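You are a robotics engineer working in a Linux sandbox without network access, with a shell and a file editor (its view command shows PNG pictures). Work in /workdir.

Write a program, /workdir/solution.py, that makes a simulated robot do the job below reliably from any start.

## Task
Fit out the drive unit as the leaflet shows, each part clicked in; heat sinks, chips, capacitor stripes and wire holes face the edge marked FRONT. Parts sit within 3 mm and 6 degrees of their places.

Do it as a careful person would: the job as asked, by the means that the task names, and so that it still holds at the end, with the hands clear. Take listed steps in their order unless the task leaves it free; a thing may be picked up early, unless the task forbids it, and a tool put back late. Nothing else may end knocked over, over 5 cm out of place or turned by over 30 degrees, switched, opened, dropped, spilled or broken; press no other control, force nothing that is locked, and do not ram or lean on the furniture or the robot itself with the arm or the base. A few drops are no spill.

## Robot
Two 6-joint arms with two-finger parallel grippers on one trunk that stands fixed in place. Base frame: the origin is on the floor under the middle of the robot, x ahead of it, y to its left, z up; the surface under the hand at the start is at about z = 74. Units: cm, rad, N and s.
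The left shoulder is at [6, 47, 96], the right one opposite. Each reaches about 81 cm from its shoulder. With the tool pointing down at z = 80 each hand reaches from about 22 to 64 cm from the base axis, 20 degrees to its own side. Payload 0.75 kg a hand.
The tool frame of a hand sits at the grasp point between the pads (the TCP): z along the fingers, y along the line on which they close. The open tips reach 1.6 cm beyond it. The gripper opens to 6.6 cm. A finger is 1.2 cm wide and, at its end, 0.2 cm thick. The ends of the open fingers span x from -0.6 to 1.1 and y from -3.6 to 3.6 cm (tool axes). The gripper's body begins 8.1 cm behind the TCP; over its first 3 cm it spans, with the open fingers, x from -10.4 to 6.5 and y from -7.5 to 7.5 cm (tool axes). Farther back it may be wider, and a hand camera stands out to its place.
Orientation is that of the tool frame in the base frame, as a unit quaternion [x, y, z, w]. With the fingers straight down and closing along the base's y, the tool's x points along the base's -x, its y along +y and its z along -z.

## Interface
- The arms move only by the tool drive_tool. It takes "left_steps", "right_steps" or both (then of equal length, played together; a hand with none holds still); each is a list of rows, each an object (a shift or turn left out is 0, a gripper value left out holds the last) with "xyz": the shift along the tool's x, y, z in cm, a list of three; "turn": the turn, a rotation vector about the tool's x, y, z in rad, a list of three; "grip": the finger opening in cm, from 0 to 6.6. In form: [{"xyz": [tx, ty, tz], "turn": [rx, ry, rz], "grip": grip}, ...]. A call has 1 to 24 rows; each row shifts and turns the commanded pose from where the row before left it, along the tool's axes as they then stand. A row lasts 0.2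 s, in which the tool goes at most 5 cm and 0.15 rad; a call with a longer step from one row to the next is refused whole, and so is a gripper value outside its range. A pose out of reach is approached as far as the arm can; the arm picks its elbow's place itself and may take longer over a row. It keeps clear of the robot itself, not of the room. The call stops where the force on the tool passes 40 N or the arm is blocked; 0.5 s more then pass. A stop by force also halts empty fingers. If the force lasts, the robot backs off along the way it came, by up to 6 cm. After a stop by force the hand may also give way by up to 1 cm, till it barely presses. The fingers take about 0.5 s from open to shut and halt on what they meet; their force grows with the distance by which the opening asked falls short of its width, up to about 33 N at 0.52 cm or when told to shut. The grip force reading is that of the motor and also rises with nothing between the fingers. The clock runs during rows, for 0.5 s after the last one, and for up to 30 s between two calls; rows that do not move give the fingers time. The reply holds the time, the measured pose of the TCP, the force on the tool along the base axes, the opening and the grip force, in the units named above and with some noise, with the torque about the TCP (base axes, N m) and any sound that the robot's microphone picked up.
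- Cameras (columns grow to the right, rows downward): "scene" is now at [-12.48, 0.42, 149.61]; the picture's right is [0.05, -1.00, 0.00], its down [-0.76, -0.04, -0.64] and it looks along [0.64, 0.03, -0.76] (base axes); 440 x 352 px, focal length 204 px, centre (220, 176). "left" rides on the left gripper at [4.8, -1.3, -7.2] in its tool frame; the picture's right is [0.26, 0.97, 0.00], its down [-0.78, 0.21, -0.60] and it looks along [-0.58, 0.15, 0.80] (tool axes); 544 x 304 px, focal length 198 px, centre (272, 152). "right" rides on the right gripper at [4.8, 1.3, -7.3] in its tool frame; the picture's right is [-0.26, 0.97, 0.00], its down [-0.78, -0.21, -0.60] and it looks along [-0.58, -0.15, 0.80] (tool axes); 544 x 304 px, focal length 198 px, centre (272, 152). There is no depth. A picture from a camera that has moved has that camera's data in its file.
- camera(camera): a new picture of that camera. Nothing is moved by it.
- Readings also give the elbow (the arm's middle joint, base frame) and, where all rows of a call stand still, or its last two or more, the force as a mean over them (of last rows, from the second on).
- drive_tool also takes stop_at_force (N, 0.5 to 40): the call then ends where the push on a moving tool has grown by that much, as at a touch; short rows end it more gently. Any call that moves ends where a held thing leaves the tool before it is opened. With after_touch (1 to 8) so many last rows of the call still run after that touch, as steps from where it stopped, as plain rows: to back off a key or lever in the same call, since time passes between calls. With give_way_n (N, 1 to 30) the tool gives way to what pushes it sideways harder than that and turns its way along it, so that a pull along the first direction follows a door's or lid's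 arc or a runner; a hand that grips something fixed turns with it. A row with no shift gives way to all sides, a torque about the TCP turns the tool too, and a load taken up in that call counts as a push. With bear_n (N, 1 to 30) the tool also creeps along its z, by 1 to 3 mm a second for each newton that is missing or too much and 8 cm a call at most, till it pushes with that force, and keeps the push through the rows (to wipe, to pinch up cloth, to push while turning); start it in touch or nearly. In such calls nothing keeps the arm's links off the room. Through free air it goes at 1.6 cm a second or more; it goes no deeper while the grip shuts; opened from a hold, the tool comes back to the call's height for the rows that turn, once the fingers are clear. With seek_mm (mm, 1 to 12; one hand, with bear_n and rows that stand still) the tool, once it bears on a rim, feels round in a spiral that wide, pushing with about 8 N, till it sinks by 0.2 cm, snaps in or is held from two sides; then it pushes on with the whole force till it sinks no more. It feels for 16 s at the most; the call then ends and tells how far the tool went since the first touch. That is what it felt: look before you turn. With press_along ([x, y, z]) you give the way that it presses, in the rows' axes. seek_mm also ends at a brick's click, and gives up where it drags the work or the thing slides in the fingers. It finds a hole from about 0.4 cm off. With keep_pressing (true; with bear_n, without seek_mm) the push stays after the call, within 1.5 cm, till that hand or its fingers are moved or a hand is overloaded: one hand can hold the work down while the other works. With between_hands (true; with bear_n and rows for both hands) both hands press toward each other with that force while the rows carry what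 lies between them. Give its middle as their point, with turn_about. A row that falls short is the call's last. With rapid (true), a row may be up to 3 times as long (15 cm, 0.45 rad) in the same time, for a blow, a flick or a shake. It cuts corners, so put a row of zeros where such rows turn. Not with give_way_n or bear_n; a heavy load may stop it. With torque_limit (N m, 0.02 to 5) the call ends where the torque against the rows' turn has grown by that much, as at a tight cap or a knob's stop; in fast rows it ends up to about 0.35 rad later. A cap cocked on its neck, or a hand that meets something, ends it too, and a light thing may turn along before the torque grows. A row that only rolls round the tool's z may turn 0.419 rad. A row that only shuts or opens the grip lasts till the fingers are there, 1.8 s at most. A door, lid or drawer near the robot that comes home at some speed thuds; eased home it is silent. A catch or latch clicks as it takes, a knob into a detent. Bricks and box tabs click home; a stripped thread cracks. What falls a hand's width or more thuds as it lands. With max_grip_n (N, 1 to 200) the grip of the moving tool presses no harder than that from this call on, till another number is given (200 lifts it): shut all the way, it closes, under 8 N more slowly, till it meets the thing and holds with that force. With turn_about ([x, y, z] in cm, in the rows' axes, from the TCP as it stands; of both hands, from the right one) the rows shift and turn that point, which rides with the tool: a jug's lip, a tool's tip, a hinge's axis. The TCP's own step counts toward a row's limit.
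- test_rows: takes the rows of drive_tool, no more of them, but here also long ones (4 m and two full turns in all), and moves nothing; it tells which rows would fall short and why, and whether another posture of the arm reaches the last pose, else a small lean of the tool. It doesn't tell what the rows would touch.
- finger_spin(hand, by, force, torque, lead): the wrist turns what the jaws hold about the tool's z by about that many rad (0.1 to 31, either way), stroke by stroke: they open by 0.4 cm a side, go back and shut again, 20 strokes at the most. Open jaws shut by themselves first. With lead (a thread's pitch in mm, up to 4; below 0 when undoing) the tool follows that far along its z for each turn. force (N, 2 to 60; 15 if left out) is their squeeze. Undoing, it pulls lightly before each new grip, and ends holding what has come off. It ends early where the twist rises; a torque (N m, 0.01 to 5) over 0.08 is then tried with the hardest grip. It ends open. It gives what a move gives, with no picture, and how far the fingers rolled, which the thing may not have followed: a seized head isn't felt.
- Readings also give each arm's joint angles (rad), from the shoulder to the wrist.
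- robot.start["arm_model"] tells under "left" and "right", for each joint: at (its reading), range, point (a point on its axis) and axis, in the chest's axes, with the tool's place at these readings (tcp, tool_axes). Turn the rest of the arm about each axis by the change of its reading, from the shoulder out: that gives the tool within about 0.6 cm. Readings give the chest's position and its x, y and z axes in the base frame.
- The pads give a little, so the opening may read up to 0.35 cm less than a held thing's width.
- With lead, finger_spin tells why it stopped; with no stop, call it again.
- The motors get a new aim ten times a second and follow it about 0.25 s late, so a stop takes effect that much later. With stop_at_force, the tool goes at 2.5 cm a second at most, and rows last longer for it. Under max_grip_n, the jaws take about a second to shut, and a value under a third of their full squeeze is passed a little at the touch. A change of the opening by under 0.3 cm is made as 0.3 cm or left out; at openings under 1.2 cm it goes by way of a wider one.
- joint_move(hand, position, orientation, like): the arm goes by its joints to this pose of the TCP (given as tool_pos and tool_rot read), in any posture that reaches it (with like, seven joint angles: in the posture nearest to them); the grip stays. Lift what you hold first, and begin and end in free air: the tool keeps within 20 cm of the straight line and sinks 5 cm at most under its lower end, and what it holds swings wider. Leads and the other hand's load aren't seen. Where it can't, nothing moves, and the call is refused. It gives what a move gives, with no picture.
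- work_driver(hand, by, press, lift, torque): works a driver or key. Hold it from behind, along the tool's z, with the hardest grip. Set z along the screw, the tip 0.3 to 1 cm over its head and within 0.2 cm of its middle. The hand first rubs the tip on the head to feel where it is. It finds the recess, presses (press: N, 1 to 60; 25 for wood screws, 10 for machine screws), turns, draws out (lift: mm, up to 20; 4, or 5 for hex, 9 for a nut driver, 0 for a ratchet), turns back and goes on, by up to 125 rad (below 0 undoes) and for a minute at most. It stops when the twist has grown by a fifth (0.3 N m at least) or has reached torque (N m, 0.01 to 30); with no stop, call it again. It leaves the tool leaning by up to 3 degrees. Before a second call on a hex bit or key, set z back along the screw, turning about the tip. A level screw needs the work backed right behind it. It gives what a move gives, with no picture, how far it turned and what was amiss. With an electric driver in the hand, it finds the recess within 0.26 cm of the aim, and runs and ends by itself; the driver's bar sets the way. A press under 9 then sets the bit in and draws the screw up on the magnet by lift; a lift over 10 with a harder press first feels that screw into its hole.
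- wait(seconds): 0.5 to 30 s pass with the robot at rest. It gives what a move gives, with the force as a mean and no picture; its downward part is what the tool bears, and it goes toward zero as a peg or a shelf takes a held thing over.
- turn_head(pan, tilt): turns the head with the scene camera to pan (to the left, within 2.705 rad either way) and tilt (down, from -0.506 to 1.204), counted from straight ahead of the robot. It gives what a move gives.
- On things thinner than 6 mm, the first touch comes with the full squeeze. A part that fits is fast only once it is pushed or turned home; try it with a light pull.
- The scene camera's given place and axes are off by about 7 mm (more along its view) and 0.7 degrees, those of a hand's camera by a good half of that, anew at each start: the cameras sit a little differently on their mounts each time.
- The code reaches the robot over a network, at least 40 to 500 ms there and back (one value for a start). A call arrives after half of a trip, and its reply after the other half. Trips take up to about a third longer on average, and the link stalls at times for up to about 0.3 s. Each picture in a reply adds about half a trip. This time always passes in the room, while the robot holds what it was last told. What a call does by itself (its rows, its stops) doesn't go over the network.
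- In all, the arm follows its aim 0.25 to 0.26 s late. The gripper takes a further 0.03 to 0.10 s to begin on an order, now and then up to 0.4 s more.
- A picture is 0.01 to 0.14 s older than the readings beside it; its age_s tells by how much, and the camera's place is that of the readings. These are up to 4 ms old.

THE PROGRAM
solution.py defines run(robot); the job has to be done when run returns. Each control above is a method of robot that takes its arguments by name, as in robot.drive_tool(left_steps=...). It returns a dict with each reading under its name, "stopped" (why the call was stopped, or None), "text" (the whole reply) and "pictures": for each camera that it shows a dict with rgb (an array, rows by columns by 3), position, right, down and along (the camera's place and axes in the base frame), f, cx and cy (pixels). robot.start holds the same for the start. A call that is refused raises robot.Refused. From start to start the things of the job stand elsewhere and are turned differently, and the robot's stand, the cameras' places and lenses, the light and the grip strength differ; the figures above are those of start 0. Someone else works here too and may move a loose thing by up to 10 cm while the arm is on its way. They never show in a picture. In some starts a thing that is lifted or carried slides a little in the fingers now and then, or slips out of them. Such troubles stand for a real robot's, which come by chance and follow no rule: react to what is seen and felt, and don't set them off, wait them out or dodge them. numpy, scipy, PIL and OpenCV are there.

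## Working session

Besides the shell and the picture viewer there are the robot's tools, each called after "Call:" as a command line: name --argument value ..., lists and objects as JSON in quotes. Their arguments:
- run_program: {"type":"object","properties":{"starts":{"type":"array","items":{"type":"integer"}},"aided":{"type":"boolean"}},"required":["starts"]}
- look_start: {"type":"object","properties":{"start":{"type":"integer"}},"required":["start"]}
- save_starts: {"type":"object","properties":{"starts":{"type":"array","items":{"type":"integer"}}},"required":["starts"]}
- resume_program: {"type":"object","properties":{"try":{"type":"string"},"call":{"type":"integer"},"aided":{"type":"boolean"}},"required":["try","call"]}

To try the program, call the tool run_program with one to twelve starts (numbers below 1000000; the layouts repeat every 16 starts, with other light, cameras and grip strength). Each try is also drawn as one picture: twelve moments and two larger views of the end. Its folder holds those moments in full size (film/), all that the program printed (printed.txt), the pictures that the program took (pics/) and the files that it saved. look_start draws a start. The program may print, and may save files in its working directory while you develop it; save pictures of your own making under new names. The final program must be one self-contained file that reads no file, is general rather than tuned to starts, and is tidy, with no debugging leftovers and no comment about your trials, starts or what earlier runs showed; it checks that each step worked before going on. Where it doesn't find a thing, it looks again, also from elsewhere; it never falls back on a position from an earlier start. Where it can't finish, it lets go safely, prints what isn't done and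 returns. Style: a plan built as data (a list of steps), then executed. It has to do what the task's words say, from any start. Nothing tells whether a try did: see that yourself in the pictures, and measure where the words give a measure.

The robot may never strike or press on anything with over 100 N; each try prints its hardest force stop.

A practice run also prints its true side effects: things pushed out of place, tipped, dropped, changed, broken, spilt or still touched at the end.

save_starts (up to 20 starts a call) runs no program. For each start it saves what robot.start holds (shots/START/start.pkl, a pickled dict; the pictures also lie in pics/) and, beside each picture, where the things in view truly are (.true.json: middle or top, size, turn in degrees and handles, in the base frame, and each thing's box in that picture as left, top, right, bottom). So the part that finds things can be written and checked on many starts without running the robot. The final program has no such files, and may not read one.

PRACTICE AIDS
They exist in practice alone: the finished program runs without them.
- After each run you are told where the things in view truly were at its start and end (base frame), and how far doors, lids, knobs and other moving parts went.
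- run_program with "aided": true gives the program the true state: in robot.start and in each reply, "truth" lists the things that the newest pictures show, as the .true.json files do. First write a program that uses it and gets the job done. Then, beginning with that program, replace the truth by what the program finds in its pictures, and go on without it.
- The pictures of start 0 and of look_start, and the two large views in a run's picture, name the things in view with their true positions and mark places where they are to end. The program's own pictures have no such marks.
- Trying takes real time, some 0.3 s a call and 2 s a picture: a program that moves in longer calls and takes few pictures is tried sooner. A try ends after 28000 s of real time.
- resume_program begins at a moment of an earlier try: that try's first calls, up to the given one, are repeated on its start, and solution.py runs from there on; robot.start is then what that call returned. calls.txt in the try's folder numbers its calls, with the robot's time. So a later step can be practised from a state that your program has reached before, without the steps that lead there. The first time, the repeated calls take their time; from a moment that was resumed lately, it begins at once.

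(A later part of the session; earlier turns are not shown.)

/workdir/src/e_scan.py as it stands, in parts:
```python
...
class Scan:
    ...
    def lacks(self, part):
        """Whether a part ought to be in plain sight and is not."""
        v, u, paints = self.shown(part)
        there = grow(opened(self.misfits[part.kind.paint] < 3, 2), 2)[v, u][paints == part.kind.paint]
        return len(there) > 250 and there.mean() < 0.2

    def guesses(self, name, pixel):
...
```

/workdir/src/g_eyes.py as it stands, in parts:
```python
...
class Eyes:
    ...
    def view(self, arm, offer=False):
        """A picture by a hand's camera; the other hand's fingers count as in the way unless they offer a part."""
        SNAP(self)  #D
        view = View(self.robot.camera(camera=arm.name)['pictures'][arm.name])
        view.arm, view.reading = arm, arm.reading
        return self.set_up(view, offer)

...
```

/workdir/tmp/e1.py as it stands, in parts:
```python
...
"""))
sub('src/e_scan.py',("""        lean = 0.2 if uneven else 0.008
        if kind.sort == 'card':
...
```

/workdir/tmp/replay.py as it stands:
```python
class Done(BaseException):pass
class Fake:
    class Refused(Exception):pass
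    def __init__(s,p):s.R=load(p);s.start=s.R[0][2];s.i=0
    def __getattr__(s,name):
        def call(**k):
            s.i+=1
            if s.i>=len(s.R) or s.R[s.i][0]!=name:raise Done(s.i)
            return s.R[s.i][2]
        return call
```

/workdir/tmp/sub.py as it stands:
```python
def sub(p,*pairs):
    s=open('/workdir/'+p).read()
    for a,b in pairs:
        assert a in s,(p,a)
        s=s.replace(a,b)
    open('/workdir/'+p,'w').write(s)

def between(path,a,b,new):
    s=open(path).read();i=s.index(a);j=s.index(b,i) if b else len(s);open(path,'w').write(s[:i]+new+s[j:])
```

```bash
cd /workdir && cat src/h_plan.py
```

```text
# ---------------------------------------------------------------- choosing grips and routes

# Tool poses in a part's frame, the widths that the fingers meet and what speaks against each grip.
Grips = namedtuple('Grips', 'poses widths costs')
SET_DOWN, HAND_OVER = 2.5, 3.0


def some(grips, which):
    return Grips(*(field[which] for field in grips))


def pinches_of(kind):
    """Where a part can be pinched: the line on which the fingers close, the point, the width and a cost."""
    (x, y, z), middle = kind.shape.high - kind.shape.low, kind.shape.middle
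    if kind.sort == 'card':
        return [(Y, (0, middle[1], 3.9), y, 0), (X, (0, 0, 4.0), x, 2.5), (Z, (0, 0, z / 2), z, 3)] + [
            (Y, (side * 1.6, middle[1], height), y, cost) for side in (-1, 1) for height, cost in ((3.9, 0.8), (2.8, 1.2))]
    if kind.sort == 'relay':
        return [(X, (0, 0, 2.5), x, 0), (Y, (0, 0, 2.5), y, 0.1), (X, (0, 0, 1.4), x, 0.5), (Y, (0, 0, 1.4), y, 0.5)]
    if kind.sort == 'capacitor':
        return [(rot_z(a * DEG) @ X, (0, 0, 2.6), x, 0) for a in range(0, 180, 30)] + [(X, (0, 0, 1.1), x, 1), (Z, middle, z, 1)]
    if kind.sort == 'choke':
        return [(rot_z(a * DEG) @ X, (0, 0, 1.75), 2.7, 0.5 * (a % 90 > 0)) for a in range(0, 180, 45)] + [(Z, middle, z, 2)]
    if kind.sort == 'fuse':
        return [(Y, (0, 0, 2.45), y, 0), (X, (0, 0, 2.25), x, 0.3), (Z, (0.8, 0, z / 2), z, 3)]
    return [(Y, (0, 0, 1.8), y, 0), (X, (0, 0, 1.8), x, 0.1), (Z, middle, z, 1)]


@lru_cache(None)
def grips_of(name):
    kind, grips = KINDS[name], []
    for line, point, width, cost in pinches_of(kind):
        for angle, flip in itertools.product(np.arange(0, 360, 7.5) * DEG, (1, -1)):
            along = rot_of(line * angle) @ (X if line[2] else -Z)
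            rot = np.c_[np.cross(flip * line, along), flip * line, along]
            for depth in (0.5, 0.2, -0.05) if kind.sort == 'fuse' else (0.5, -0.05) if cost > 2 else (0.5,):
                grips.append((pose_of(point + depth * along - rot @ TIP, rot), width, cost + 0.5 - depth))
    return Grips(*map(np.array, zip(*grips)))


def backed_off(poses, by=BACK_OFF):
    """Tool poses drawn back halfway between along the fingers and straight up."""
    way = Z - poses[..., :3, 2]
    return poses_of(poses[..., :3, 3] + by * way / (norm(way, axis=-1, keepdims=True) + 1e-9), poses[..., :3, :3])


def opening(widths, spare):
    return np.minimum(widths + spare, OPEN)


def squeeze(room, least, enough, most):
    """A cost that grows up to most as the room shrinks from enough to least, and is endless below that."""
    return np.where(room < least, np.inf, most * ((enough - room) / (enough - least)).clip(0) ** 2)


def inverses(poses):
    rots = np.swapaxes(poses[..., :3, :3], -1, -2)
    return poses_of(-(rots @ poses[..., :3, 3:])[..., 0], rots)


def finger_gaps(poses, widths, others):
    """How far fingers at these poses and widths stay from those of a hand at the origin, as both open and shut."""
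    gaps = []
    for spare in (0, 1.2):
        x, y, z, _ = placed(poses, hand_balls(1, widths + spare, TIPS)).T
        back, out = 1.6 - z, np.abs(y) - others / 2
        sides = [-back, x - 0.735 - 0.22 * back, -0.215 - 0.333 * back - x, out - 0.75 - 0.403 * back, -out]
        gaps.append(np.max(sides, 0).min(0, initial=np.inf))
    return np.minimum(*gaps)


def sharing_costs(side, givers, takers):
    """What speaks against two hands holding a part at once, for each pair of grips."""
    costs = np.full((len(givers.poses), len(takers.poses)), np.inf, 'f')
    bodies = placed(takers.poses, hand_balls(-side, 0, BODY))
    for row, pose, width in zip(costs, givers.poses, givers.widths):
        room = gap_between(bodies, placed(pose, hand_balls(side, 0, BODY)))
        able = np.flatnonzero((room > 1) & (takers.poses[:, :3, 2] @ pose[:3, 2] < 0.45))
        relative, widths = inverse(pose) @ takers.poses[able], takers.widths[able]
        tips = np.minimum(finger_gaps(relative, widths, width), finger_gaps(inverses(relative), width, widths))
        row[able] = squeeze(room[able], 1, 4, 1) + squeeze(tips, 0.3, 0.9, 3)
    return costs


class Planner:
    """Finds the cheapest way for a part into its socket: directly, by setting it down or by handing it over."""

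    def __init__(self, body, step, whim=0.0):
        self.body, self.room, self.kind = body, body.room, KINDS[step.part]
        grips = grips_of(step.part)
        self.grips = grips._replace(costs=grips.costs + whim * body.chance.random(len(grips.costs)))
        self.seats = self.room.board @ seat_of(step) @ twins_of(self.kind)
        self.boxes, self.tables = self.room.boxes(), {}

    @cached_property
    def rests(self):
        """Poses in which the part can be set down on a free spot."""
        grid = np.array([(x, y, TABLE + 1, 0) for x in range(29, 56, 2) for y in range(-40, 41, 2)])
        grid = grid[clearance([box for box in self.boxes if box is not BENCH], grid[:, None], 5) > 4.2, :3]
        spots = np.unique(cdist([(32, 0), (46, 0), (32, 14), (32, -14), (36, 30)], grid[:, :2]).argmin(1))
        shape, sort = self.kind.shape, self.kind.sort
        faces = [FACES[2], FACES[4]] if sort in ('card', 'fuse') else FACES[:1] if sort == 'capacitor' else [FACES[0], FACES[2], FACES[3]]
        rots = [rot_z(yaw * DEG) @ face for face in faces for yaw in range(0, 360, 30)]
        return np.array([pose_of((*spot[:2], TABLE - ((shape.quads - shape.middle) @ rot[2]).min()) - rot @ shape.middle, rot)
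                         for spot in grid[spots] for rot in rots])

    def stances(self, arm, grips, places, boxes, lean, which=np.s_[:]):
        """What speaks against each grip (columns) on the part in each place (rows)."""
        poses = (places[:, None] @ grips.poses).reshape(-1, 4, 4)
        costs = np.full(len(poses), np.inf)
        able = np.flatnonzero(poses[:, 2, 2] < -0.2)
        able = able[slack(arm.joints_for(poses[able])) > 0]
        poses, widths = poses[able], grips.widths[able % len(grips.widths)]
        way = np.array([poses, backed_off(poses, 2), backed_off(poses), pose_of(LIFT * Z) @ poses])
        joints = arm.joints_for(way)
        hands = placed(way, hand_balls(arm.side, opening(widths, 0.7), which))
        low = hands[0, :, :, 2] - hands[0, :, :, 3] - TABLE
        things = [box for box in boxes if box is not BENCH]
        costs[able] = (lean * np.arccos(-poses[:, 2, 2].clip(-1)) ** 2 + 0.4 * poses[:, 2, :3] @ arm.mount[:3, 2] + 0.4
                       + squeeze(slack(joints).min(0), -0.03, 0.2, 1) + squeeze(-np.ptp(joints, axis=0).max(-1), -1, -0.4, 1)
                       + squeeze(low.min(1), 0.05, 0.3, 0.5) + squeeze(low[:, BODY].min(1), 0, 2, 0.7)
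                       + squeeze(clearance(things, hands, 0.7).min(0), -0.35, 0.7, 5)
                       + squeeze(clearance(boxes, link_balls(arm, joints[0]), 1.5), 0, 1.5, 1))
        return costs.reshape(len(places), -1)

    def options(self, arm, grips, changes):
        """Per grip the costs of finishing by way of each seat, each rest and each grip of the other hand."""
        sights = (grips.poses @ arm.mount)[:, :3, 3] - self.kind.shape.middle
        foot_hidden = squeeze(norm(sights[:, :2], axis=1) / norm(sights, axis=1), 0, 0.45, 2)
        tables = [(self.stances(arm, grips, self.seats, self.boxes, 2.5) + foot_hidden).T]
        if changes:
            again = np.min([(self.resting(hand, self.grips) + self.finishing(hand, changes - 1)).min(1) for hand in self.body.arms], 0)
            tables.append(SET_DOWN + self.resting(arm, grips).T + again + 10 * (self.kind.sort == 'card'))
            later = self.finishing(self.body.other(arm), changes - 1)
            best = np.argsort(later)[:min(np.isfinite(later).sum(), 160)]
            tables.append(np.full((len(grips.poses), len(later)), np.inf))
            tables[2][:, best] = HAND_OVER + later[best] + sharing_costs(-arm.side, some(self.grips, best), grips).T
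        return [table + grips.costs[:, None] for table in tables]

    def resting(self, arm, grips):
        if grips is not self.grips or arm not in self.tables:
            costs = self.stances(arm, grips, self.rests, self.boxes, 1.0, np.s_[:17])
            return self.tables.setdefault(arm, costs) if grips is self.grips else costs
        return self.tables[arm]

    def finishing(self, arm, changes):
        if (arm, changes) not in self.tables:
            self.tables[arm, changes] = np.hstack(self.options(arm, self.grips, changes)).min(1)
        return self.tables[arm, changes]

    def pick_cost(self, part, arm, pose, grip):
        return self.stances(arm, Grips(*(np.array([field]) for field in grip)), pose[None], self.room.boxes(part), 1.0)[0, 0]

    def best_pick(self, parts, skews=(0,)):
        """The part to take, the arm, by how much the shutting fingers have to turn the part, and the grip."""
        picks = []
        for part, arm in itertools.product(parts, self.body.arms):
            poses = np.array([part.turned(skew) for skew in skews])
            costs = self.stances(arm, self.grips, poses, self.room.boxes(part), 1.0)
            picks += [(part, arm, skew, row + 2 * (skew != 0) + 10 * abs(skew)) for skew, row in zip(skews, costs)]
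        if len(skews) == 1 and min(costs.min() for *_, costs in picks) > 3.5:
            return self.best_pick(parts, np.arange(-36, 37, 9) * DEG)
        for changes in range(3):
            totals = np.array([costs + self.finishing(arm, changes) for _, arm, _, costs in picks])
            if totals.min() < 4 + 5 * changes:
                break
        if np.isinf(totals.min()):
            raise Setback('no grip on it leads to its socket')
        which, grip = np.unravel_index(totals.argmin(), totals.shape)
        LOG(' plan', changes, totals.min(), 'pick', picks[which][3][grip], 'skew', picks[which][2] / DEG, picks[which][1].name, gname(self.grips, grip))  #D
        return *picks[which][:3], some(self.grips, grip)

    def best_move(self, arm, regrip):
        """What to do with the part in a hand: 'seat' or 'rest' with its pose there, or 'pass' with that and a grip."""
        grip = Grips(inverse(arm.hold), arm.gap + 0.1, 0)
        held = Grips(*(np.array([field]) for field in grip))
        for changes in range(3):
            costs = np.hstack(self.options(arm, held, changes))[0]
            costs[:len(self.seats)] += 12 * regrip
            for i in np.argsort(costs)[:12]:
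                if costs[i] >= (3.5, 8.5, np.inf)[changes]:
                    break
                LOG(' move', changes, costs[i], i)  #D
                if i < len(self.seats):
                    return 'seat', inverse(self.room.board) @ self.seats[i]
                i -= len(self.seats)
                if i < len(self.rests):
                    return 'rest', self.rests[i]
                taken = some(self.grips, i - len(self.rests))
                pose = self.meeting(arm, grip, taken)
                if pose is not None:
                    return 'pass', pose, taken
        return 'rest', self.any_rest(arm)

    def any_rest(self, arm):
        """A pose in which the held part touches the mat at a free spot, with the fingers pointing down."""
        spot = min(self.rests[:, :3, 3], key=lambda spot: abs(norm(spot[:2] - arm.shoulder[:2]) - 42))
        pose = pose_of(spot, DOWN @ arm.hold[:3, :3])
        return shifted(pose, (TABLE - carry(pose, self.kind.shape.quads)[..., 2].min()) * Z)

    def meeting(self, giver, given, taken):
        """A pose of the part in which both hands reach their grips, or None."""
        chance, taker, count = self.body.chance, self.body.other(giver), 9000
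        poses = poses_of(chance.uniform((26, -24, 81), (50, 24, 96), (count, 3)), Rotation.from_quat(chance.normal(size=(count, 4))).as_matrix())
        for spread in (1, 0.4, 0):
            costs = np.zeros(len(poses))
            for arm, grip, back in ((giver, given, 0), (taker, taken, 0), (giver, given, BACK_OFF), (taker, taken, BACK_OFF)):
                hands = poses @ grip.poses @ pose_of(-back * Z)
                joints = arm.joints_for(hands)
                able = slack(joints) > 0.05
                poses, hands, joints = poses[able], hands[able], joints[able]
                balls = np.concatenate([placed(hands, hand_balls(arm.side, 3, np.s_[:17])), link_balls(arm, joints)], 1)
                costs = (costs[able] + squeeze(slack(joints), 0, 0.4, 1) + 0.03 * (joints[:, [3, 5]] ** 2).sum(1)
                         + squeeze(clearance(self.boxes + [CLUTTER], balls, 4), 2, 4, 0.5))
            middles = poses[:, :3, :3] @ self.kind.shape.middle + poses[:, :3, 3]
            costs += (0.05 * (middles[:, 2] - TABLE) + 0.2 * (4 - self.room.off_board(middles)).clip(0, 6)
                      + squeeze(clearance(self.boxes + [CLUTTER], placed(poses, part_balls(self.kind.shape))), 2, 3, 0.5))
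            if not np.isfinite(costs).any():
                return None
            best = poses[np.argsort(costs)[:10]]
            nudges = chance.normal(0, spread, (80, 1, 6)) * (np.arange(80) > 0)[:, None, None]
            poses = (best @ poses_of(3 * nudges[..., :3], Rotation.from_rotvec(0.2 * nudges[:, 0, 3:]).as_matrix()[:, None])).reshape(-1, 4, 4)
        LOG(' meeting', costs.min(), best[0][:3, 3])  #D
        return best[0]
```

```bash
cd /workdir && cat src/i_work.py tmp/dev.py tmp/lib.py tmp/mk.sh
```

```text
# ---------------------------------------------------------------- doing the work

TRIES = 12
EMPTY = 0.08
ROUND = ('capacitor', 'choke')


def centred(kind, hold, grip):
    """A part's pose in the hand once the pads have squared it up and brought it to their middle."""
    line = hold[:3, :3] @ grip.poses[:3, 1]
    if kind.sort in ROUND and abs(grip.poses[2, 1]) < 0.5:
        line = Y - hold[1, 2] * hold[:3, 2]
    axis = carry(grip.poses, TIP - 0.5 * Z)
    point = carry(hold, axis)
    return pose_of(point * (1, 0, 1), rot_of(np.cross(line, Y))) @ pose_of(-point) @ hold


class Fitter:
    """Carries out the steps of the plan."""

    def __init__(self, robot):
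        self.room = Room()
        self.body = Body(robot, self.room)
        self.eyes = Eyes(self.body)
        self.presses = 0

    def go(self, arm, pose, grip=None):
        """Travels to a pose, with the other arm out of the way."""
        self.body.park(self.body.other(arm))
        self.body.travel(arm, pose, grip)

    def take(self, arm, part, pose, grip, excess):
        """Shuts the fingers on a part that is at a pose; tells whether their opening fits it."""
        self.body.grip(arm, 0)
        LOG('  shut', arm.gap, grip.widths, dstep(inverse(grip.poses), inverse(arm.pose) @ pose))  #D
        if not max(EMPTY, 0.6 * grip.widths - 0.6) < arm.gap < grip.widths + excess:
            return False
        arm.part, arm.hold, self.presses = part, centred(part.kind, inverse(arm.pose) @ pose, grip), 0
        return True

    def let_go(self, arm, away, spare=0.8):
        """Opens the fingers a little and draws the hand back to a pose."""
        arm.part = None
        self.body.grip(arm, opening(arm.gap, spare + 0.1))
        self.body.glide(arm, away)

    def check_hold(self, arm, spread=1.0):
        """Looks at the part in a hand, follows it if it has slid and raises if it is gone."""
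        if arm.gap < EMPTY:
            raise Setback(f'the {arm.part.name} left the fingers')
        view, part = self.eyes.view(arm), arm.part
        pose = inverse(arm.mount) @ arm.hold
        about = adjoint(pose_of(0.5 * Z - TIP) @ arm.hold)
        swivel = 0.07 if part.kind.sort in ROUND else 0.025
        firm, loose = (about.T @ np.diag(np.array(spreads) ** -2.0) @ about for spreads in (
            spread * np.array([0.1, 0.04, 0.1, 0.01, swivel, 0.01]), (0.5, 0.1, 0.5, 0.02, 0.2, 0.02)))
        fit = Fit(view, part.shape, pose, (2, 2, 2, 1, 1), firm)
        starts = [pose] + [stepped(pose, np.linalg.solve(about, (0, 0, 0, 0, turn, 0))) for turn in (-0.15, 0.15)]
        starts.append(slide(view, part.shape, pose, 2, 24)[1])
        slid = max((Fit(view, part.shape, start, (4, 4, 2, 2, 2), loose, pose) for start in starts), key=Fit.evidence)
        slid = Fit(view, part.shape, slid.pose, (2, 1, 1), loose, pose)
        LOG('  hold', arm.gap, 'firm', fit.match, round(fit.evidence()), dstep(pose, fit.pose), 'loose', slid.match, round(slid.evidence()), dstep(pose, slid.pose))  #D
        if slid.evidence() > 1.1 * max(fit.evidence(), 0) + 50:
            LOG('  SLID')  #D
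            fit = slid
        view.im = overlay(view, part.shape, fit.pose); SAVE('hold', view.im)  #D
        if fit.match > 0.3:
            arm.hold = arm.mount @ fit.pose
        return view

    def pick(self, planner, planned, arm, skew, grip):
        body, cost = self.body, planner.pick_cost(planned, arm, planned.turned(skew), grip)
        self.go(arm, backed_off(planned.turned(skew) @ grip.poses), opening(grip.widths, 3.5))
        part = self.eyes.read(self.eyes.view(arm), planned)
        if not part:
            self.eyes.lost.append(planned.middle)
            raise Setback(f'the {planned.name} is not where it was')
        if len(part.rivals) > 1 and part.looks < 4:
            return self.eyes.make_sure(part)
        pose = min(part.turned(skew) @ twins_of(part.kind), key=lambda twin: apart(twin, planned.turned(skew))[1])
        LOG('  cost', cost, planner.pick_cost(part, arm, pose, grip), 'sunk', part.sunk)  #D
        if not part.like(planned, 0.15, 1) or norm(part.middle - planned.middle) > 1.5:
            return None
        if planner.pick_cost(part, arm, pose, grip) > cost + 0.3 * part.looks:
            return None
        spares = np.array([1.6, 1.3, 1.0, 0.7]) + 3 * abs(skew)
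        boxes = [box for box in self.room.boxes(part) if box is not BENCH]
        room = clearance(boxes, placed(backed_off(pose @ grip.poses, 0.3), hand_balls(arm.side, opening(grip.widths, spares))))
        gap = opening(grip.widths, spares[np.argmax(np.minimum(room, 0.5) + spares / 5 * (room > 0.2))])
        pose = shifted(pose, -part.sunk * Z)
        goal = pose @ grip.poses
        body.glide(arm, backed_off(goal, 2.6), grip=gap)
        body.settle(arm, backed_off(goal, 2.3), within=(0.15, 0.15, 0.6), moves=2)
        body.settle(arm, goal)
        if not self.take(arm, part, pose, grip, 0.5):
            body.grip(arm, gap)
            raise Setback(f'the fingers missed the {part.name}')
        self.room.parts.remove(part)
        if not body.lift(arm):
            self.let_go(arm, backed_off(goal))
            raise Setback(f'the {part.name} does not come up')
        return self.check_hold(arm, 1 + 20 * abs(skew))

    def set_down(self, arm, pose):
        body, part = self.body, arm.part
        self.go(arm, shifted(pose @ inverse(arm.hold), LIFT * Z))
        self.check_hold(arm, 0.4)
        body.settle(arm, shifted(pose @ inverse(arm.hold), 0.8 * Z), within=(1, 1, 0.6), moves=2)
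        body.press(arm, arm.hold[:3, 3], np.r_[carry(arm.pose, arm.hold[:3, 3])[:2], pose[2, 3]], -1, 4)
        rested = self.room.lying(part.name, pose_of((arm.pose @ arm.hold)[:3, 3], pose[:3, :3]))
        rested.score, rested.rivals = 1.0, [rested]
        self.room.add(rested)
        self.let_go(arm, backed_off(arm.pose), 1.4)

    def hand_over(self, giver, pose, grip):
        body, taker = self.body, self.body.other(giver)
        self.go(giver, pose @ inverse(giver.hold))
        self.check_hold(giver, 0.4)
        part, hand, away = giver.part, giver.pose, pose_of(-BACK_OFF * Z)
        shape = hand_shape(giver.gap, 5, part, giver.hold)
        body.travel(taker, hand @ giver.hold @ grip.poses @ away, opening(grip.widths, 3.0))
        for spread, back in ((0.6, 2.5), (0.2, 0)):
            view = self.eyes.view(taker, offer=True)
            expected = inverse(view.pose) @ hand
            prior = belief(np.eye(3), spread, 0.03 * spread)
            fit = max((Fit(view, shape, start, (2, 2, 2, 1, 1), prior, expected)
                       for start in (expected, slide(view, shape, expected, 2, 50 * spread)[1])), key=Fit.evidence)
            LOG('  offered', fit.match, dstep(expected, fit.pose)); SAVE('offer', overlay(view, shape, fit.pose))  #D
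            if fit.match < 0.4:
                raise Setback(f'the {taker.name} hand does not make out the {part.name}')
            hand = view.pose @ fit.pose
            goal = hand @ giver.hold @ grip.poses @ pose_of(-back * Z)
            body.glide(taker, goal, grip=opening(grip.widths, 1.3))
            body.settle(taker, goal, within=np.full(3, 0.12 + 0.08 * back), moves=4)
        if giver.gap < EMPTY or not self.take(taker, part, hand @ giver.hold, grip, 0.04):
            self.let_go(taker, taker.pose @ away, max(grip.widths - taker.gap, 0) + 1.2)
            raise Setback(f'the {taker.name} hand missed the {part.name}')
        self.let_go(giver, giver.pose @ away, 1.2)
        body.park(giver)
        self.check_hold(taker, 1.5)

    def insert(self, arm, seat, step):
        body, rim = self.body, KINDS[step.part].socket.top - FLOOR
        self.go(arm, shifted(self.room.board @ seat @ inverse(arm.hold), LIFT * Z))
        for height, within in ((1.9, (0.3, 0.3, 0.7)), (0.8, (0.15, 0.15, 0.5))):
            pose = self.eyes.keep_board(view := self.check_hold(arm, 0.4)) @ seat
            SAVE('hold', overlay(view, board_shape(self.room.filled), view.fit.pose, im=view.im, col=(255, 255, 0)))  #D
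            over = shifted(pose @ inverse(arm.hold), (rim + height) * Z)
            if norm((over - arm.pose)[:2, 3]) > 1:
                body.glide(arm, shifted(over, (arm.pose - over)[2, 3] * Z))
            body.settle(arm, over, arm.hold[:3, 3], within)
        LOG('  over', dstep(pose, arm.pose @ arm.hold))  #D
        aside = body.chance.normal(0, 0.1, 3) * (1, 1, 0) * (self.presses > 1)
        self.presses += 1
        clicked = body.press(arm, arm.hold[:3, 3], pose[:3, 3] + aside, rim, min(20 + 4 * self.presses, 30))
        LOG('  SEEN', step.part, clicked, dstep(pose, arm.pose @ arm.hold), 'lean', np.arccos(-arm.pose[2, 2]) / DEG, truly(step, arm))  #D
        if not clicked and body.lift(arm):
            raise Setback(f'the {step.part} did not click in')
        if not clicked and (arm.pose @ arm.hold - pose)[2, 3] > 0.35:
            raise Setback(f'the {step.part} is jammed')
        self.room.filled += (step,)
        self.let_go(arm, backed_off(arm.pose))

    def advance(self, step, whim):
        """Does the next thing that brings a step nearer to its end; tells whether it is done."""
        arm = next((arm for arm in self.body.arms if arm.part), None)
        if arm:
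            move, *details = Planner(self.body, step, whim).best_move(arm, self.presses >= 3)
            {'seat': partial(self.insert, step=step), 'rest': self.set_down, 'pass': self.hand_over}[move](arm, *details)
        else:
            self.eyes.search(step.part)
            parts = [part for part in self.room.parts if part.name == step.part]
            if not parts:
                raise Setback(f'no {step.part} is in sight')
            planner = Planner(self.body, step, whim)
            self.pick(planner, *planner.best_pick(parts))
        return step in self.room.filled

    def recover(self):
        """Notes a part that has been lost, and draws the hands back from each other and from the bench."""
        body = self.body
        for arm in body.arms:
            if arm.part and arm.gap < EMPTY:
                place = carry(arm.pose, TIP)
                self.eyes.lost.append(np.r_[place[:2], self.room.heights(place[None]) + 1])
                arm.part = None
        for arm in sorted(body.arms, key=lambda arm: bool(arm.part)):
            low = TABLE + 8 - carry(arm.pose, TIP)[2]
            with suppress(Setback):
                if apart(arm.pose, body.other(arm).pose)[0] < 7:
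                    body.glide(arm, arm.pose @ pose_of(-BACK_OFF * Z))
                elif low > 1:
                    body.glide(arm, shifted(arm.pose, low * Z) if arm.part else backed_off(arm.pose, low + 1))

    def persist(self, attempt):
        """Repeats an attempt, with more variety after each setback, until it tells that it is done."""
        setbacks = 0
        for _ in range(4 * TRIES):
            try:
                if attempt(0.4 * setbacks):
                    return True
            except Setback as setback:
                print(setback)
                LOG('SETBACK', setback)  #D
                self.recover()
                setbacks += 1
                if setbacks == TRIES:
                    break
        return False

    def prepare(self, _):
        if self.eyes.scene is None:
            self.eyes.get_bearings()
        self.eyes.search()
        return True

    def clear_away(self, _):
        """Puts down what is still held and takes the hands out of the way."""
        for arm in self.body.arms:
            if arm.part:
                step = next(step for step in PLAN if step.part == arm.part.name)
                self.set_down(arm, Planner(self.body, step).any_rest(arm))
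            self.body.park(arm, OPEN)
        return True


def run(robot):
    robot = record(robot)  #D
    fitter = Fitter(robot)
    if fitter.persist(fitter.prepare):
        for step in PLAN:
            LOG('STEP', step, 'cpu', time.process_time())  #D
            if not fitter.persist(partial(fitter.advance, step)):
                if fitter.persist(fitter.clear_away): continue  #D
                break
    fitter.persist(fitter.clear_away)
    left = [step.part for step in PLAN if step not in fitter.room.filled]
    print('Not fitted: ' + ', '.join(left) if left else 'All parts are clicked in.')
    LOG('END', left, 'cpu', time.process_time())  #D
import pickle,time,os
np.set_printoptions(precision=2,suppress=True,linewidth=200)
class Rec:
    def __init__(s,robot):
        s.r=robot;s.start=robot.start;s.Refused=robot.Refused;s.f=open('rec.pkl','wb');s.n=0;s.last=robot.start;s.seen=list(robot.start.get('truth',[]))
        pickle.dump(('start',{},robot.start),s.f);s.t=0
    def __getattr__(s,name):
        def call(**k):
            r=getattr(s.r,name)(**k);s.n+=1;pickle.dump((name,k,r),s.f);s.f.flush()
            if 'time' in r:s.last=r;s.t=r['time']
            if 'truth' in r:s.truth=r['truth']
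            x=[l for l in r.get('text','').split('\n') if l and not l.startswith(('time','left_','right_','chest','head','left joints','right joints','stops so'))]
            if x and name!='camera':LOG('   <<',x)
            return r
        return call
LOGF=None
def LOG(*a):
    global LOGF
    if LOGF is None:LOGF=open('log.txt','w')
    print('%d %.0f'%(REC.n,REC.t),*[round(float(x),2) if isinstance(x,(float,np.floating)) else x for x in a],file=LOGF,flush=True)
def dstep(a,b):
    s=step_between(a,b);s[3:]/=DEG;return s
def overlay(view,shape,pose,S=2,im=None,col=(255,0,255)):
    if im is None: im=cv2.resize((255*(view.rgb/255.)**.75).astype('uint8'),None,fx=S,fy=S,interpolation=cv2.INTER_CUBIC)
    ids=np.r_[0,shape.patch+1][draw(carry(pose,shape.quads),view.f*S,view.cx*S,view.cy*S,view.width*S,view.height*S)[0]]
    e=(ids!=np.roll(ids,1,0))|(ids!=np.roll(ids,1,1)); im[e]=im[e]*.5+np.array(col)*.5
    return im
def SAVE(name,im):
    os.makedirs('dbg',exist_ok=True);cv2.imwrite(f'dbg/{REC.n:04d}_{name}.jpg',im[...,::-1],[1,88])
def tname(n):
    for a,b in(('two',2),('three',3),('four',4),('five',5)):n=n.replace(a,str(b))
    return n
def gname(G,i=...):
    P=G.poses[i];return 'close%s along%s tip%s'%(P[:3,1].round(1)+0,P[:3,2].round(2)+0,carry(P,TIP).round(1)+0)
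def print(*a,**k):
    import builtins
    if not a or not isinstance(a[0],Setback):builtins.print(*a,**k)
def record(robot):
    global REC,TRIES
    TRIES=6
    REC=Rec(robot);return REC
def truly(step,arm):
    if 'truth' not in REC.start:return ''
    REC.camera(camera=arm.name)
    T=getattr(REC,'truth',[]);b=[t for t in T if t['name']=='drive unit']
    if not b:return ''
    S=inverse(pose_of((*b[0]['centre'][:2],74),rot_z(b[0]['yaw']*DEG))@seat_of(step))
    return [('true',carry(S,t['centre'])-t['size'][2]/2*Z,(t['yaw']-b[0]['yaw']+45)%90-45,t['tilt']) for t in T if tname(t['name'])==step.part and norm(carry(S,t['centre'])[:2])<2]
def freeze(o):
    if isinstance(o,Part):return ('Part',{k:freeze(v) for k,v in o.__dict__.items() if k not in('kind','shape','rivals')},[None if r is o else (r.name,r.pose,r.info,r.score) for r in o.rivals])
    if isinstance(o,(Box,Step)):return (type(o).__name__,tuple(o))
    if isinstance(o,(list,tuple)):return ('list' if isinstance(o,list) else 'tuple',[freeze(x) for x in o])
    return ('raw',o)
SNAPF=None
def SNAP(eyes):
    global SNAPF
    if SNAPF is None:SNAPF=open('snap.pkl','wb')
    b=eyes.body
    pickle.dump((REC.n,[{k:freeze(v) for k,v in o.__dict__.items() if k not in('body','robot','room','arms')} for o in (eyes,b,b.room,*b.arms)]),SNAPF);SNAPF.flush()
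import os;os.environ["OMP_NUM_THREADS"]=os.environ["OPENBLAS_NUM_THREADS"]="1"
import sys,glob,pickle,time,json,os
sys.path.insert(0,'/workdir/tmp')
for _f in sorted(glob.glob('/workdir/src/[a-z]_*.py')): exec(compile(open(_f).read(),_f,'exec'))
exec(open('/workdir/tmp/dev.py').read())
from mont import mont
from lay import layout
def survey(s):
    d=pickle.load(open(f'/workdir/runs/010_start{s}/survey.pkl','rb'));V=[]
    for x in d['views']:
        v=View.__new__(View);v.__dict__.update(x);v.free=v.free.astype('f');V.append(v)
    return d['board'],d['tray'],V
SUR=(96,98,99,101,102,107,108,109,110,111)
def load(p):
    f=open(p if p.endswith('.pkl') else f'/workdir/runs/{p}/rec.pkl','rb');o=[]
    while True:
        try:o.append(pickle.load(f))
        except (EOFError,pickle.UnpicklingError):return o
def jac(a,q):
    return np.array([np.r_[(a.links(q+d)[2][:3,3]-a.links(q)[2][:3,3]),vector_of(a.links(q+d)[2][:3,:3]@a.links(q)[2][:3,:3].T)] for d in 1e-5*np.eye(6)]).T/1e-5
def thaw(t):
    if t[0]=='Part':
        d={k:thaw(v) for k,v in t[1].items()};p=Part(d['name'],d['pose'],d['info']);p.__dict__.update(d)
        for r in t[2]:
            q=p
            if r:q=Part(*r[:3]);q.score=r[3]
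            p.rivals.append(q)
        return p
    if t[0] in('Box','Step'):return globals()[t[0]](*t[1])
    if t[0] in('list','tuple'):return (list if t[0]=='list' else tuple)(thaw(x) for x in t[1])
    return t[1]
exec(open('/workdir/tmp/replay.py').read())
_C={}
def runof(run):
    if run not in _C:_C.clear();_C[run]=(Fake(run),dict(load(f'/workdir/runs/{run}/snap.pkl')))
    return _C[run]
class _N:n=0;t=0;truth=[]
def restore(run,call):
    """state just before camera call number `call`"""
    global REC
    fake,S=runof(run);fake.i=call-1;F=Fitter(fake);REC=_N();REC.n=call;REC.truth=fake.R[call][2].get('truth',[])
    for o,d in zip((F.eyes,F.body,F.room,*F.body.arms),S[call-1]):o.__dict__.update({k:thaw(v) for k,v in d.items()})
    F.arm=F.body.arms[fake.R[call][1]['camera']=='right']
    return F
def quiet(show=False):
    global LOG,SAVE,SNAP
    SAVE=SNAP=lambda *a:None
    LOG=(lambda *a:print(*[round(float(x),2) if isinstance(x,(float,np.floating)) else x for x in a])) if show else SAVE
cd /workdir; cat src/[a-y]_*.py tmp/dev.py "$@" > solution.py; python3 -m py_compile solution.py
```

```bash
cd /workdir && PYTHONPATH=tmp python3 - <<'E'
from sub import *
sub('src/e_scan.py',("""        return len(there) > 250 and there.mean() < 0.2
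""","""        whole = len(there) > 250 and min(u.min(), v.min(), self.view.width - u.max(), self.view.height - v.max()) > 5
        return whole and there.mean() < 0.2
"""))
E
sh tmp/mk.sh; free -m; df -h /workdir | tail -1; du -sh runs
```

```text
               total        used        free      shared  buff/cache   available
Mem:            3984         355        3162          13         697        3628
Swap:              0           0           0
/dev/vda        252G  3.7G   78G   5% /
2.0G	runs
```

Call:
run_program --starts '[1,7,4,8,10,11]' --aided true

```text
start 1: the program ran to its end; ended at 951 s after 715 calls; force stops 0; side effects: none; picture: runs/015_start1/film.png
truly, at the start (base frame, cm): drive unit middle [43.0, -2.7, 76.0], turned 3.0 degrees; power card middle [47.5, 32.0, 77.0], turned -90.0 degrees; power card middle [47.5, 25.0, 77.0], turned -90.0 degrees; power card middle [47.5, 18.0, 77.0], turned -90.0 degrees; control card middle [42.0, 22.0, 77.0], turned -90.0 degrees; relay middle [57.1, 20.9, 75.8], turned 76.0 degrees; relay middle [24.1, -2.4, 75.8], turned -76.0 degrees; relay middle [60.3, 16.2, 75.8], turned -83.0 degrees; capacitor middle [54.9, -20.5, 76.0], turned -159.0 degrees; capacitor middle [54.9, -30.4, 76.0], turned 100.0 degrees; choke middle [27.9, -17.0, 75.2], turned 44.0 degrees; choke middle [27.6, -33.1, 75.2], turned 169.0 degrees; blue fuse middle [53.2, 15.5, 74.4], turned 99.0 degrees; red fuse middle [24.0, 42.8, 74.4], turned -87.0 degrees; yellow fuse middle [40.5, 12.5, 74.5], turned 2.0 degrees; three-way terminal block middle [32.8, -32.1, 75.3], turned -137.0 degrees
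truly, at the end (base frame, cm): drive unit middle [43.0, -2.7, 76.0], turned 3.0 degrees; power card middle [32.7, 3.3, 79.3], turned 3.0 degrees; power card middle [39.3, 3.7, 79.3], turned 3.0 degrees; power card middle [45.9, 4.0, 79.2], turned 3.0 degrees; relay middle [36.7, -1.0, 78.5], turned -177.0 degrees; relay middle [31.9, -1.2, 78.4], turned -177.0 degrees; relay middle [41.5, -0.8, 78.5], turned -177.0 degrees; capacitor middle [53.2, 0.0, 78.7], turned 3.0 degrees; capacitor middle [47.4, -0.2, 78.7], turned 3.0 degrees; choke middle [47.6, -5.0, 77.9], turned 3.0 degrees; choke middle [53.4, -4.7, 77.9], turned -86.0 degrees; blue fuse middle [32.2, -5.9, 78.3], turned 3.0 degrees; yellow fuse middle [41.7, -5.4, 78.3], turned 3.0 degrees; three-way terminal block middle [32.6, -10.6, 78.0], turned 3.0 degrees; five-way terminal block middle [39.3, -10.2, 78.0], turned 3.0 degrees; four-way terminal block middle [52.3, -9.6, 78.0], turned 3.0 degrees
All parts are clicked in.

start 7: the program ran to its end; ended at 1515 s after 851 calls; force stops 1, the hardest at 43 N; side effects: none; picture: runs/015_start7/film.png
truly, at the start (base frame, cm): drive unit middle [29.7, -4.5, 76.0], turned -89.0 degrees; power card middle [42.5, 32.0, 77.0], turned -90.0 degrees; power card middle [42.5, 25.0, 77.0], turned -90.0 degrees; power card middle [42.5, 18.0, 77.0], turned -90.0 degrees; control card middle [37.0, 22.0, 77.0], turned -90.0 degrees; relay middle [57.8, 29.5, 75.8], turned 146.0 degrees; relay middle [51.9, 13.2, 75.8], turned -78.0 degrees; relay middle [34.2, 39.0, 74.9], turned 112.0 degrees; capacitor middle [37.3, -22.8, 76.0], turned 173.0 degrees; capacitor middle [40.2, -34.0, 76.0], turned 142.0 degrees; choke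 middle [46.1, -30.4, 75.2], turned 112.0 degrees; choke middle [46.5, -4.6, 75.2], turned 63.0 degrees; blue fuse middle [36.4, 45.4, 74.4], turned 102.0 degrees; red fuse middle [50.0, 25.3, 74.4], turned -114.0 degrees; yellow fuse middle [28.2, 12.9, 74.8], turned -83.0 degrees; three-way terminal block middle [43.0, -23.5, 75.3], turned 179.0 degrees
truly, at the end (base frame, cm): drive unit middle [29.7, -4.5, 76.0], turned -89.0 degrees; power card middle [36.1, -1.0, 79.3], turned -88.0 degrees; power card middle [36.3, -7.6, 79.3], turned -88.0 degrees; power card middle [35.9, 5.6, 79.2], turned -89.0 degrees; control card middle [36.8, -14.5, 79.3], turned -88.0 degrees; relay middle [31.4, 6.5, 78.4], turned -88.0 degrees; relay middle [31.5, 1.7, 78.5], turned 91.0 degrees; relay middle [31.6, -3.1, 78.4], turned -88.0 degrees; capacitor middle [32.1, -14.8, 78.7], turned -89.0 degrees; capacitor middle [32.0, -9.0, 78.7], turned -91.0 degrees; choke middle [27.2, -9.1, 77.9], turned 1.0 degrees; choke middle [27.3, -14.9, 77.9], turned 2.0 degrees; blue fuse middle [26.7, 6.4, 78.3], turned 91.0 degrees; red fuse middle [26.8, 1.6, 78.3], turned 91.0 degrees; yellow fuse middle [26.9, -3.2, 78.3], turned -89.0 degrees; three-way terminal block middle [22.0, 6.1, 78.0], turned -89.0 degrees
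All parts are clicked in.

start 4: the program ran to its end; ended at 1231 s after 868 calls; force stops 0; side effects: none; picture: runs/015_start4/film.png
truly, at the start (base frame, cm): drive unit middle [47.6, -7.6, 76.0], turned -87.0 degrees; power card middle [57.5, 32.0, 77.0], turned -90.0 degrees; power card middle [57.5, 25.0, 77.0], turned -90.0 degrees; power card middle [57.5, 18.0, 77.0], turned -90.0 degrees; control card middle [52.0, 22.0, 77.0], turned -90.0 degrees; relay middle [33.4, 18.2, 75.8], turned 2.0 degrees; relay middle [45.9, 44.1, 75.8], turned 42.0 degrees; relay middle [65.0, 22.3, 75.8], turned -167.0 degrees; capacitor middle [51.8, -30.8, 76.0], turned 36.0 degrees; capacitor middle [57.2, -27.1, 76.0], turned -85.0 degrees; choke middle [61.9, -44.2, 75.2], turned 144.0 degrees; blue fuse middle [32.2, -1.6, 74.4], turned 109.0 degrees; red fuse middle [54.7, 11.7, 74.7], turned 65.0 degrees; three-way terminal block middle [71.6, -27.9, 75.3], turned -156.0 degrees; five-way terminal block middle [40.6, -34.4, 75.3], turned -46.0 degrees; four-way terminal block middle [49.6, -36.5, 75.3], turned 168.0 degrees
truly, at the end (base frame, cm): drive unit middle [47.6, -7.6, 76.0], turned -87.0 degrees; power card middle [54.0, -3.8, 79.3], turned -87.0 degrees; power card middle [53.7, 2.7, 79.3], turned -87.0 degrees; power card middle [54.3, -10.6, 79.3], turned -88.0 degrees; control card middle [54.9, -17.5, 79.3], turned -88.0 degrees; relay middle [49.3, -1.4, 78.4], turned -87.0 degrees; relay middle [49.1, 3.4, 78.5], turned -87.0 degrees; capacitor middle [50.3, -17.8, 78.7], turned -87.0 degrees; capacitor middle [50.0, -12.0, 78.7], turned -88.0 degrees; choke middle [45.2, -12.2, 77.9], turned 92.0 degrees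; blue fuse middle [30.4, 11.3, 74.4], turned -179.0 degrees; red fuse middle [44.6, -1.6, 78.3], turned -88.0 degrees; yellow fuse middle [44.8, -6.4, 78.3], turned -87.0 degrees; five-way terminal block middle [40.0, -4.0, 78.0], turned -88.0 degrees; four-way terminal block middle [40.6, -17.0, 78.0], turned -87.0 degrees
Not fitted: choke, blue fuse

start 8: the program ran to its end; ended at 1271 s after 887 calls; force stops 0; side effects: none; picture: runs/015_start8/film.png
truly, at the start (base frame, cm): drive unit middle [48.4, -9.9, 76.0], turned 2.0 degrees; power card middle [52.5, 32.0, 77.0], turned -90.0 degrees; power card middle [52.5, 25.0, 77.0], turned -90.0 degrees; power card middle [52.5, 18.0, 77.0], turned -90.0 degrees; control card middle [47.0, 22.0, 77.0], turned -90.0 degrees; relay middle [60.1, 9.2, 75.8], turned 55.0 degrees; relay middle [67.5, 31.7, 75.8], turned -20.0 degrees; relay middle [60.0, 14.9, 75.8], turned -163.0 degrees; capacitor middle [52.1, -29.0, 76.0], turned -139.0 degrees; capacitor middle [44.4, -32.5, 76.0], turned -93.0 degrees; choke middle [40.2, -24.3, 75.2], turned 55.0 degrees; choke middle [67.5, -33.8, 75.2], turned 156.0 degrees; blue fuse middle [42.2, 6.2, 74.4], turned -161.0 degrees; red fuse middle [26.4, 16.0, 74.4], turned -142.0 degrees; yellow fuse middle [50.7, 6.0, 74.4], turned -71.0 degrees; three-way terminal block middle [26.1, -9.2, 75.3], turned 123.0 degrees
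truly, at the end (base frame, cm): drive unit middle [48.4, -9.9, 76.0], turned 2.0 degrees; power card middle [30.2, -22.7, 76.5], turned -164.0 degrees; power card middle [51.3, -3.3, 79.3], turned 1.0 degrees; power card middle [38.1, -3.8, 79.3], turned 2.0 degrees; relay middle [42.1, -8.2, 78.5], turned 3.0 degrees; relay middle [46.9, -8.0, 78.5], turned -177.0 degrees; relay middle [37.3, -8.3, 78.5], turned -178.0 degrees; capacitor middle [52.8, -7.6, 78.7], turned 3.0 degrees; capacitor middle [58.6, -7.4, 78.7], turned 1.0 degrees; choke middle [52.9, -12.4, 77.9], turned 2.0 degrees; choke middle [58.7, -12.2, 77.9], turned -177.0 degrees; blue fuse middle [37.4, -13.0, 78.4], turned 2.0 degrees; red fuse middle [42.3, -12.8, 78.4], turned 2.0 degrees; three-way terminal block middle [37.8, -17.7, 78.0], turned 2.0 degrees; five-way terminal block middle [44.6, -17.5, 78.0], turned 2.0 degrees; four-way terminal block middle [57.6, -17.1, 78.0], turned 2.0 degrees
Not fitted: power card

start 10: the program ran to its end; ended at 1515 s after 937 calls; force stops 2, the hardest at 52 N; side effects: none; picture: runs/015_start10/film.png
truly, at the start (base frame, cm): drive unit middle [43.3, -4.8, 76.0], turned -108.0 degrees; power card middle [57.5, 32.0, 77.0], turned -90.0 degrees; power card middle [57.5, 25.0, 77.0], turned -90.0 degrees; power card middle [57.5, 18.0, 77.0], turned -90.0 degrees; control card middle [52.0, 22.0, 77.0], turned -90.0 degrees; relay middle [34.5, 42.4, 75.8], turned 84.0 degrees; relay middle [64.5, 23.6, 75.8], turned 78.0 degrees; relay middle [61.0, 8.8, 75.8], turned -180.0 degrees; capacitor middle [67.3, -22.7, 76.0], turned 110.0 degrees; capacitor middle [45.4, -36.4, 76.0], turned 76.0 degrees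; choke middle [59.8, -26.7, 75.2], turned 56.0 degrees; choke middle [67.7, -31.1, 75.2], turned 43.0 degrees; blue fuse middle [30.1, 32.3, 74.4], turned -130.0 degrees; red fuse middle [32.3, 15.5, 74.4], turned -52.0 degrees; yellow fuse middle [65.4, 31.8, 74.4], turned 157.0 degrees; three-way terminal block middle [67.3, -15.2, 75.3], turned -180.0 degrees
truly, at the end (base frame, cm): drive unit middle [43.3, -4.8, 76.0], turned -108.0 degrees; power card middle [52.6, 2.7, 79.3], turned -108.0 degrees; power card middle [48.5, -9.9, 79.3], turned -108.0 degrees; power card middle [50.5, -3.5, 79.2], turned -108.0 degrees; control card middle [46.7, -16.6, 79.4], turned -108.0 degrees; relay middle [48.6, 5.0, 78.5], turned -108.0 degrees; relay middle [47.1, 0.5, 78.4], turned 72.0 degrees; relay middle [45.6, -4.1, 78.5], turned -108.0 degrees; capacitor middle [42.3, -15.3, 78.7], turned -108.0 degrees; capacitor middle [44.0, -9.8, 78.7], turned -107.0 degrees; choke middle [39.5, -8.3, 77.9], turned -18.0 degrees; choke middle [37.7, -13.9, 77.9], turned -16.0 degrees; blue fuse middle [34.0, 40.7, 74.4], turned -129.0 degrees; red fuse middle [42.6, 1.9, 78.3], turned 71.0 degrees; yellow fuse middle [41.2, -2.7, 78.3], turned 71.0 degrees; three-way terminal block middle [39.5, 7.7, 78.0], turned -109.0 degrees
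Not fitted: blue fuse

start 11: the program ran to its end; ended at 1264 s after 971 calls; force stops 0; side effects: none; picture: runs/015_start11/film.png
truly, at the start (base frame, cm): drive unit middle [46.2, -0.5, 76.0], turned 37.0 degrees; power card middle [52.5, 37.0, 77.0], turned -90.0 degrees; power card middle [52.5, 30.0, 77.0], turned -90.0 degrees; power card middle [52.5, 23.0, 77.0], turned -90.0 degrees; control card middle [47.0, 27.0, 77.0], turned -90.0 degrees; relay middle [58.3, 19.7, 75.8], turned -65.0 degrees; relay middle [62.9, 35.9, 75.8], turned 117.0 degrees; relay middle [25.6, 29.5, 75.8], turned 29.0 degrees; capacitor middle [42.4, -23.3, 76.0], turned 176.0 degrees; capacitor middle [49.8, -29.2, 76.0], turned -156.0 degrees; choke middle [53.8, -22.0, 75.2], turned -72.0 degrees; choke middle [36.2, -20.9, 75.2], turned 47.0 degrees; blue fuse middle [36.1, 50.9, 74.4], turned 146.0 degrees; red fuse middle [56.8, 28.6, 74.4], turned 90.0 degrees; yellow fuse middle [55.4, 47.3, 74.4], turned -32.0 degrees; three-way terminal block middle [31.2, -32.0, 75.3], turned -121.0 degrees
truly, at the end (base frame, cm): drive unit middle [46.2, -0.5, 76.0], turned 37.0 degrees; power card middle [34.3, -1.3, 79.2], turned 37.0 degrees; power card middle [39.6, 2.7, 79.3], turned 37.0 degrees; power card middle [44.9, 6.6, 79.2], turned 37.0 degrees; control card middle [33.8, 15.1, 74.3], turned 178.0 degrees; relay middle [40.1, -2.6, 78.5], turned -143.0 degrees; relay middle [36.2, -5.4, 78.5], turned 37.0 degrees; relay middle [43.9, 0.3, 78.4], turned 37.0 degrees; capacitor middle [53.2, 7.4, 78.7], turned 37.0 degrees; capacitor middle [48.6, 3.9, 78.7], turned 36.0 degrees; choke middle [56.1, 3.5, 77.9], turned -143.0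 degrees; choke middle [51.4, 0.1, 77.9], turned 127.0 degrees; blue fuse middle [39.0, -9.3, 78.3], turned 36.0 degrees; yellow fuse middle [46.7, -3.5, 78.3], turned -144.0 degrees; three-way terminal block middle [42.0, -12.9, 78.0], turned 36.0 degrees; five-way terminal block middle [47.4, -8.8, 78.0], turned 37.0 degrees
Not fitted: control card
```

```bash
cd /workdir; cp -r src /tmp/src_015; for s in 1 7 4 8 10 11; do echo == $s; grep -E "SETBACK|END|<<" runs/015_start$s/log.txt | grep -v snap | cut -c1-170; done
```

```text
== 1
715 951 END [] cpu 62.91
== 7
482 864 SETBACK the blue fuse did not click in
490 881 SETBACK the right hand does not get to its place
518 926 SETBACK the blue fuse did not click in
546 967 SETBACK the blue fuse did not click in
673 1211    << ['stopped in row 1 (left hand): the force on the tool passed its limit at 43 N (the readings are from after the stop); the commanded pose is now the measur
673 1211 SETBACK stopped in row 1 (left hand): the force on the tool passed its limit at 43 N (the readings are from after the stop); the commanded pose is now the measur
851 1515 END [] cpu 88.19
== 4
464 646 SETBACK the fingers missed the choke
467 651 SETBACK the choke is not where it was
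473 667 SETBACK no grip on it leads to its socket
473 667 SETBACK no grip on it leads to its socket
473 667 SETBACK no grip on it leads to its socket
473 667 SETBACK no grip on it leads to its socket
497 727 SETBACK the left hand missed the blue fuse
538 783 SETBACK the blue fuse did not click in
545 792 SETBACK the left hand does not get to its place
573 824 SETBACK the blue fuse did not click in
607 858 SETBACK the blue fuse did not click in
614 875 SETBACK the right hand does not make out the blue fuse
868 1231 END ['choke', 'blue fuse'] cpu 99.17
== 8
112 167    << ["right hand out of reach, approached as far as the arm can: row 8 (row 8: the arm would meet the robot's body; short by 1.1 cm and 0.017 rad)"]
113 168    << ["stopped in row 2 (right hand): the force on the tool changed by as much as was asked; the commanded pose now lies on the row's line, as far along as the t
113 168 SETBACK the right arm fell short
132 211 SETBACK the left hand does not make out the power card
137 223 SETBACK the left hand does not make out the power card
142 235 SETBACK the left hand does not make out the power card
147 248 SETBACK the left hand does not make out the power card
152 260 SETBACK the left hand does not make out the power card
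206 345 SETBACK the power card did not click in
439 652 SETBACK the capacitor is not where it was
607 876 SETBACK the right hand does not make out the blue fuse
622 898 SETBACK the right hand missed the blue fuse
676 979 SETBACK the right hand does not make out the red fuse
887 1271 END ['power card'] cpu 81.55
== 10
227 386 SETBACK the control card did not click in
254 419 SETBACK the control card did not click in
281 453 SETBACK the control card did not click in
286 467 SETBACK the left hand does not make out the control card
292 487 SETBACK the left hand does not make out the control card
636 1024 SETBACK the blue fuse is not where it was
641 1036 SETBACK the blue fuse is not where it was
649 1056 SETBACK the blue fuse is not where it was
658 1074    << ['stopped in row 1 (left hand): the force on the tool passed its limit at 52 N (the readings are from after the stop); the commanded pose is now the measur
658 1074 SETBACK stopped in row 1 (left hand): the force on the tool passed its limit at 52 N (the readings are from after the stop); the commanded pose is now the measur
670 1097    << ['stopped in row 1 (left hand): the force on the tool passed its limit at 46 N (the readings are from after the stop); the commanded pose is now the measur
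670 1097 SETBACK stopped in row 1 (left hand): the force on the tool passed its limit at 46 N (the readings are from after the stop); the commanded pose is now the measur
674 1109 SETBACK the blue fuse is not where it was
937 1515 END ['blue fuse'] cpu 94.93
== 11
209 277 SETBACK the control card did not click in
230 300 SETBACK the control card did not click in
266 336 SETBACK the control card did not click in
313 407 SETBACK the control card did not click in
337 432 SETBACK the control card did not click in
357 453 SETBACK the control card did not click in
971 1264 END ['control card'] cpu 76.03
```

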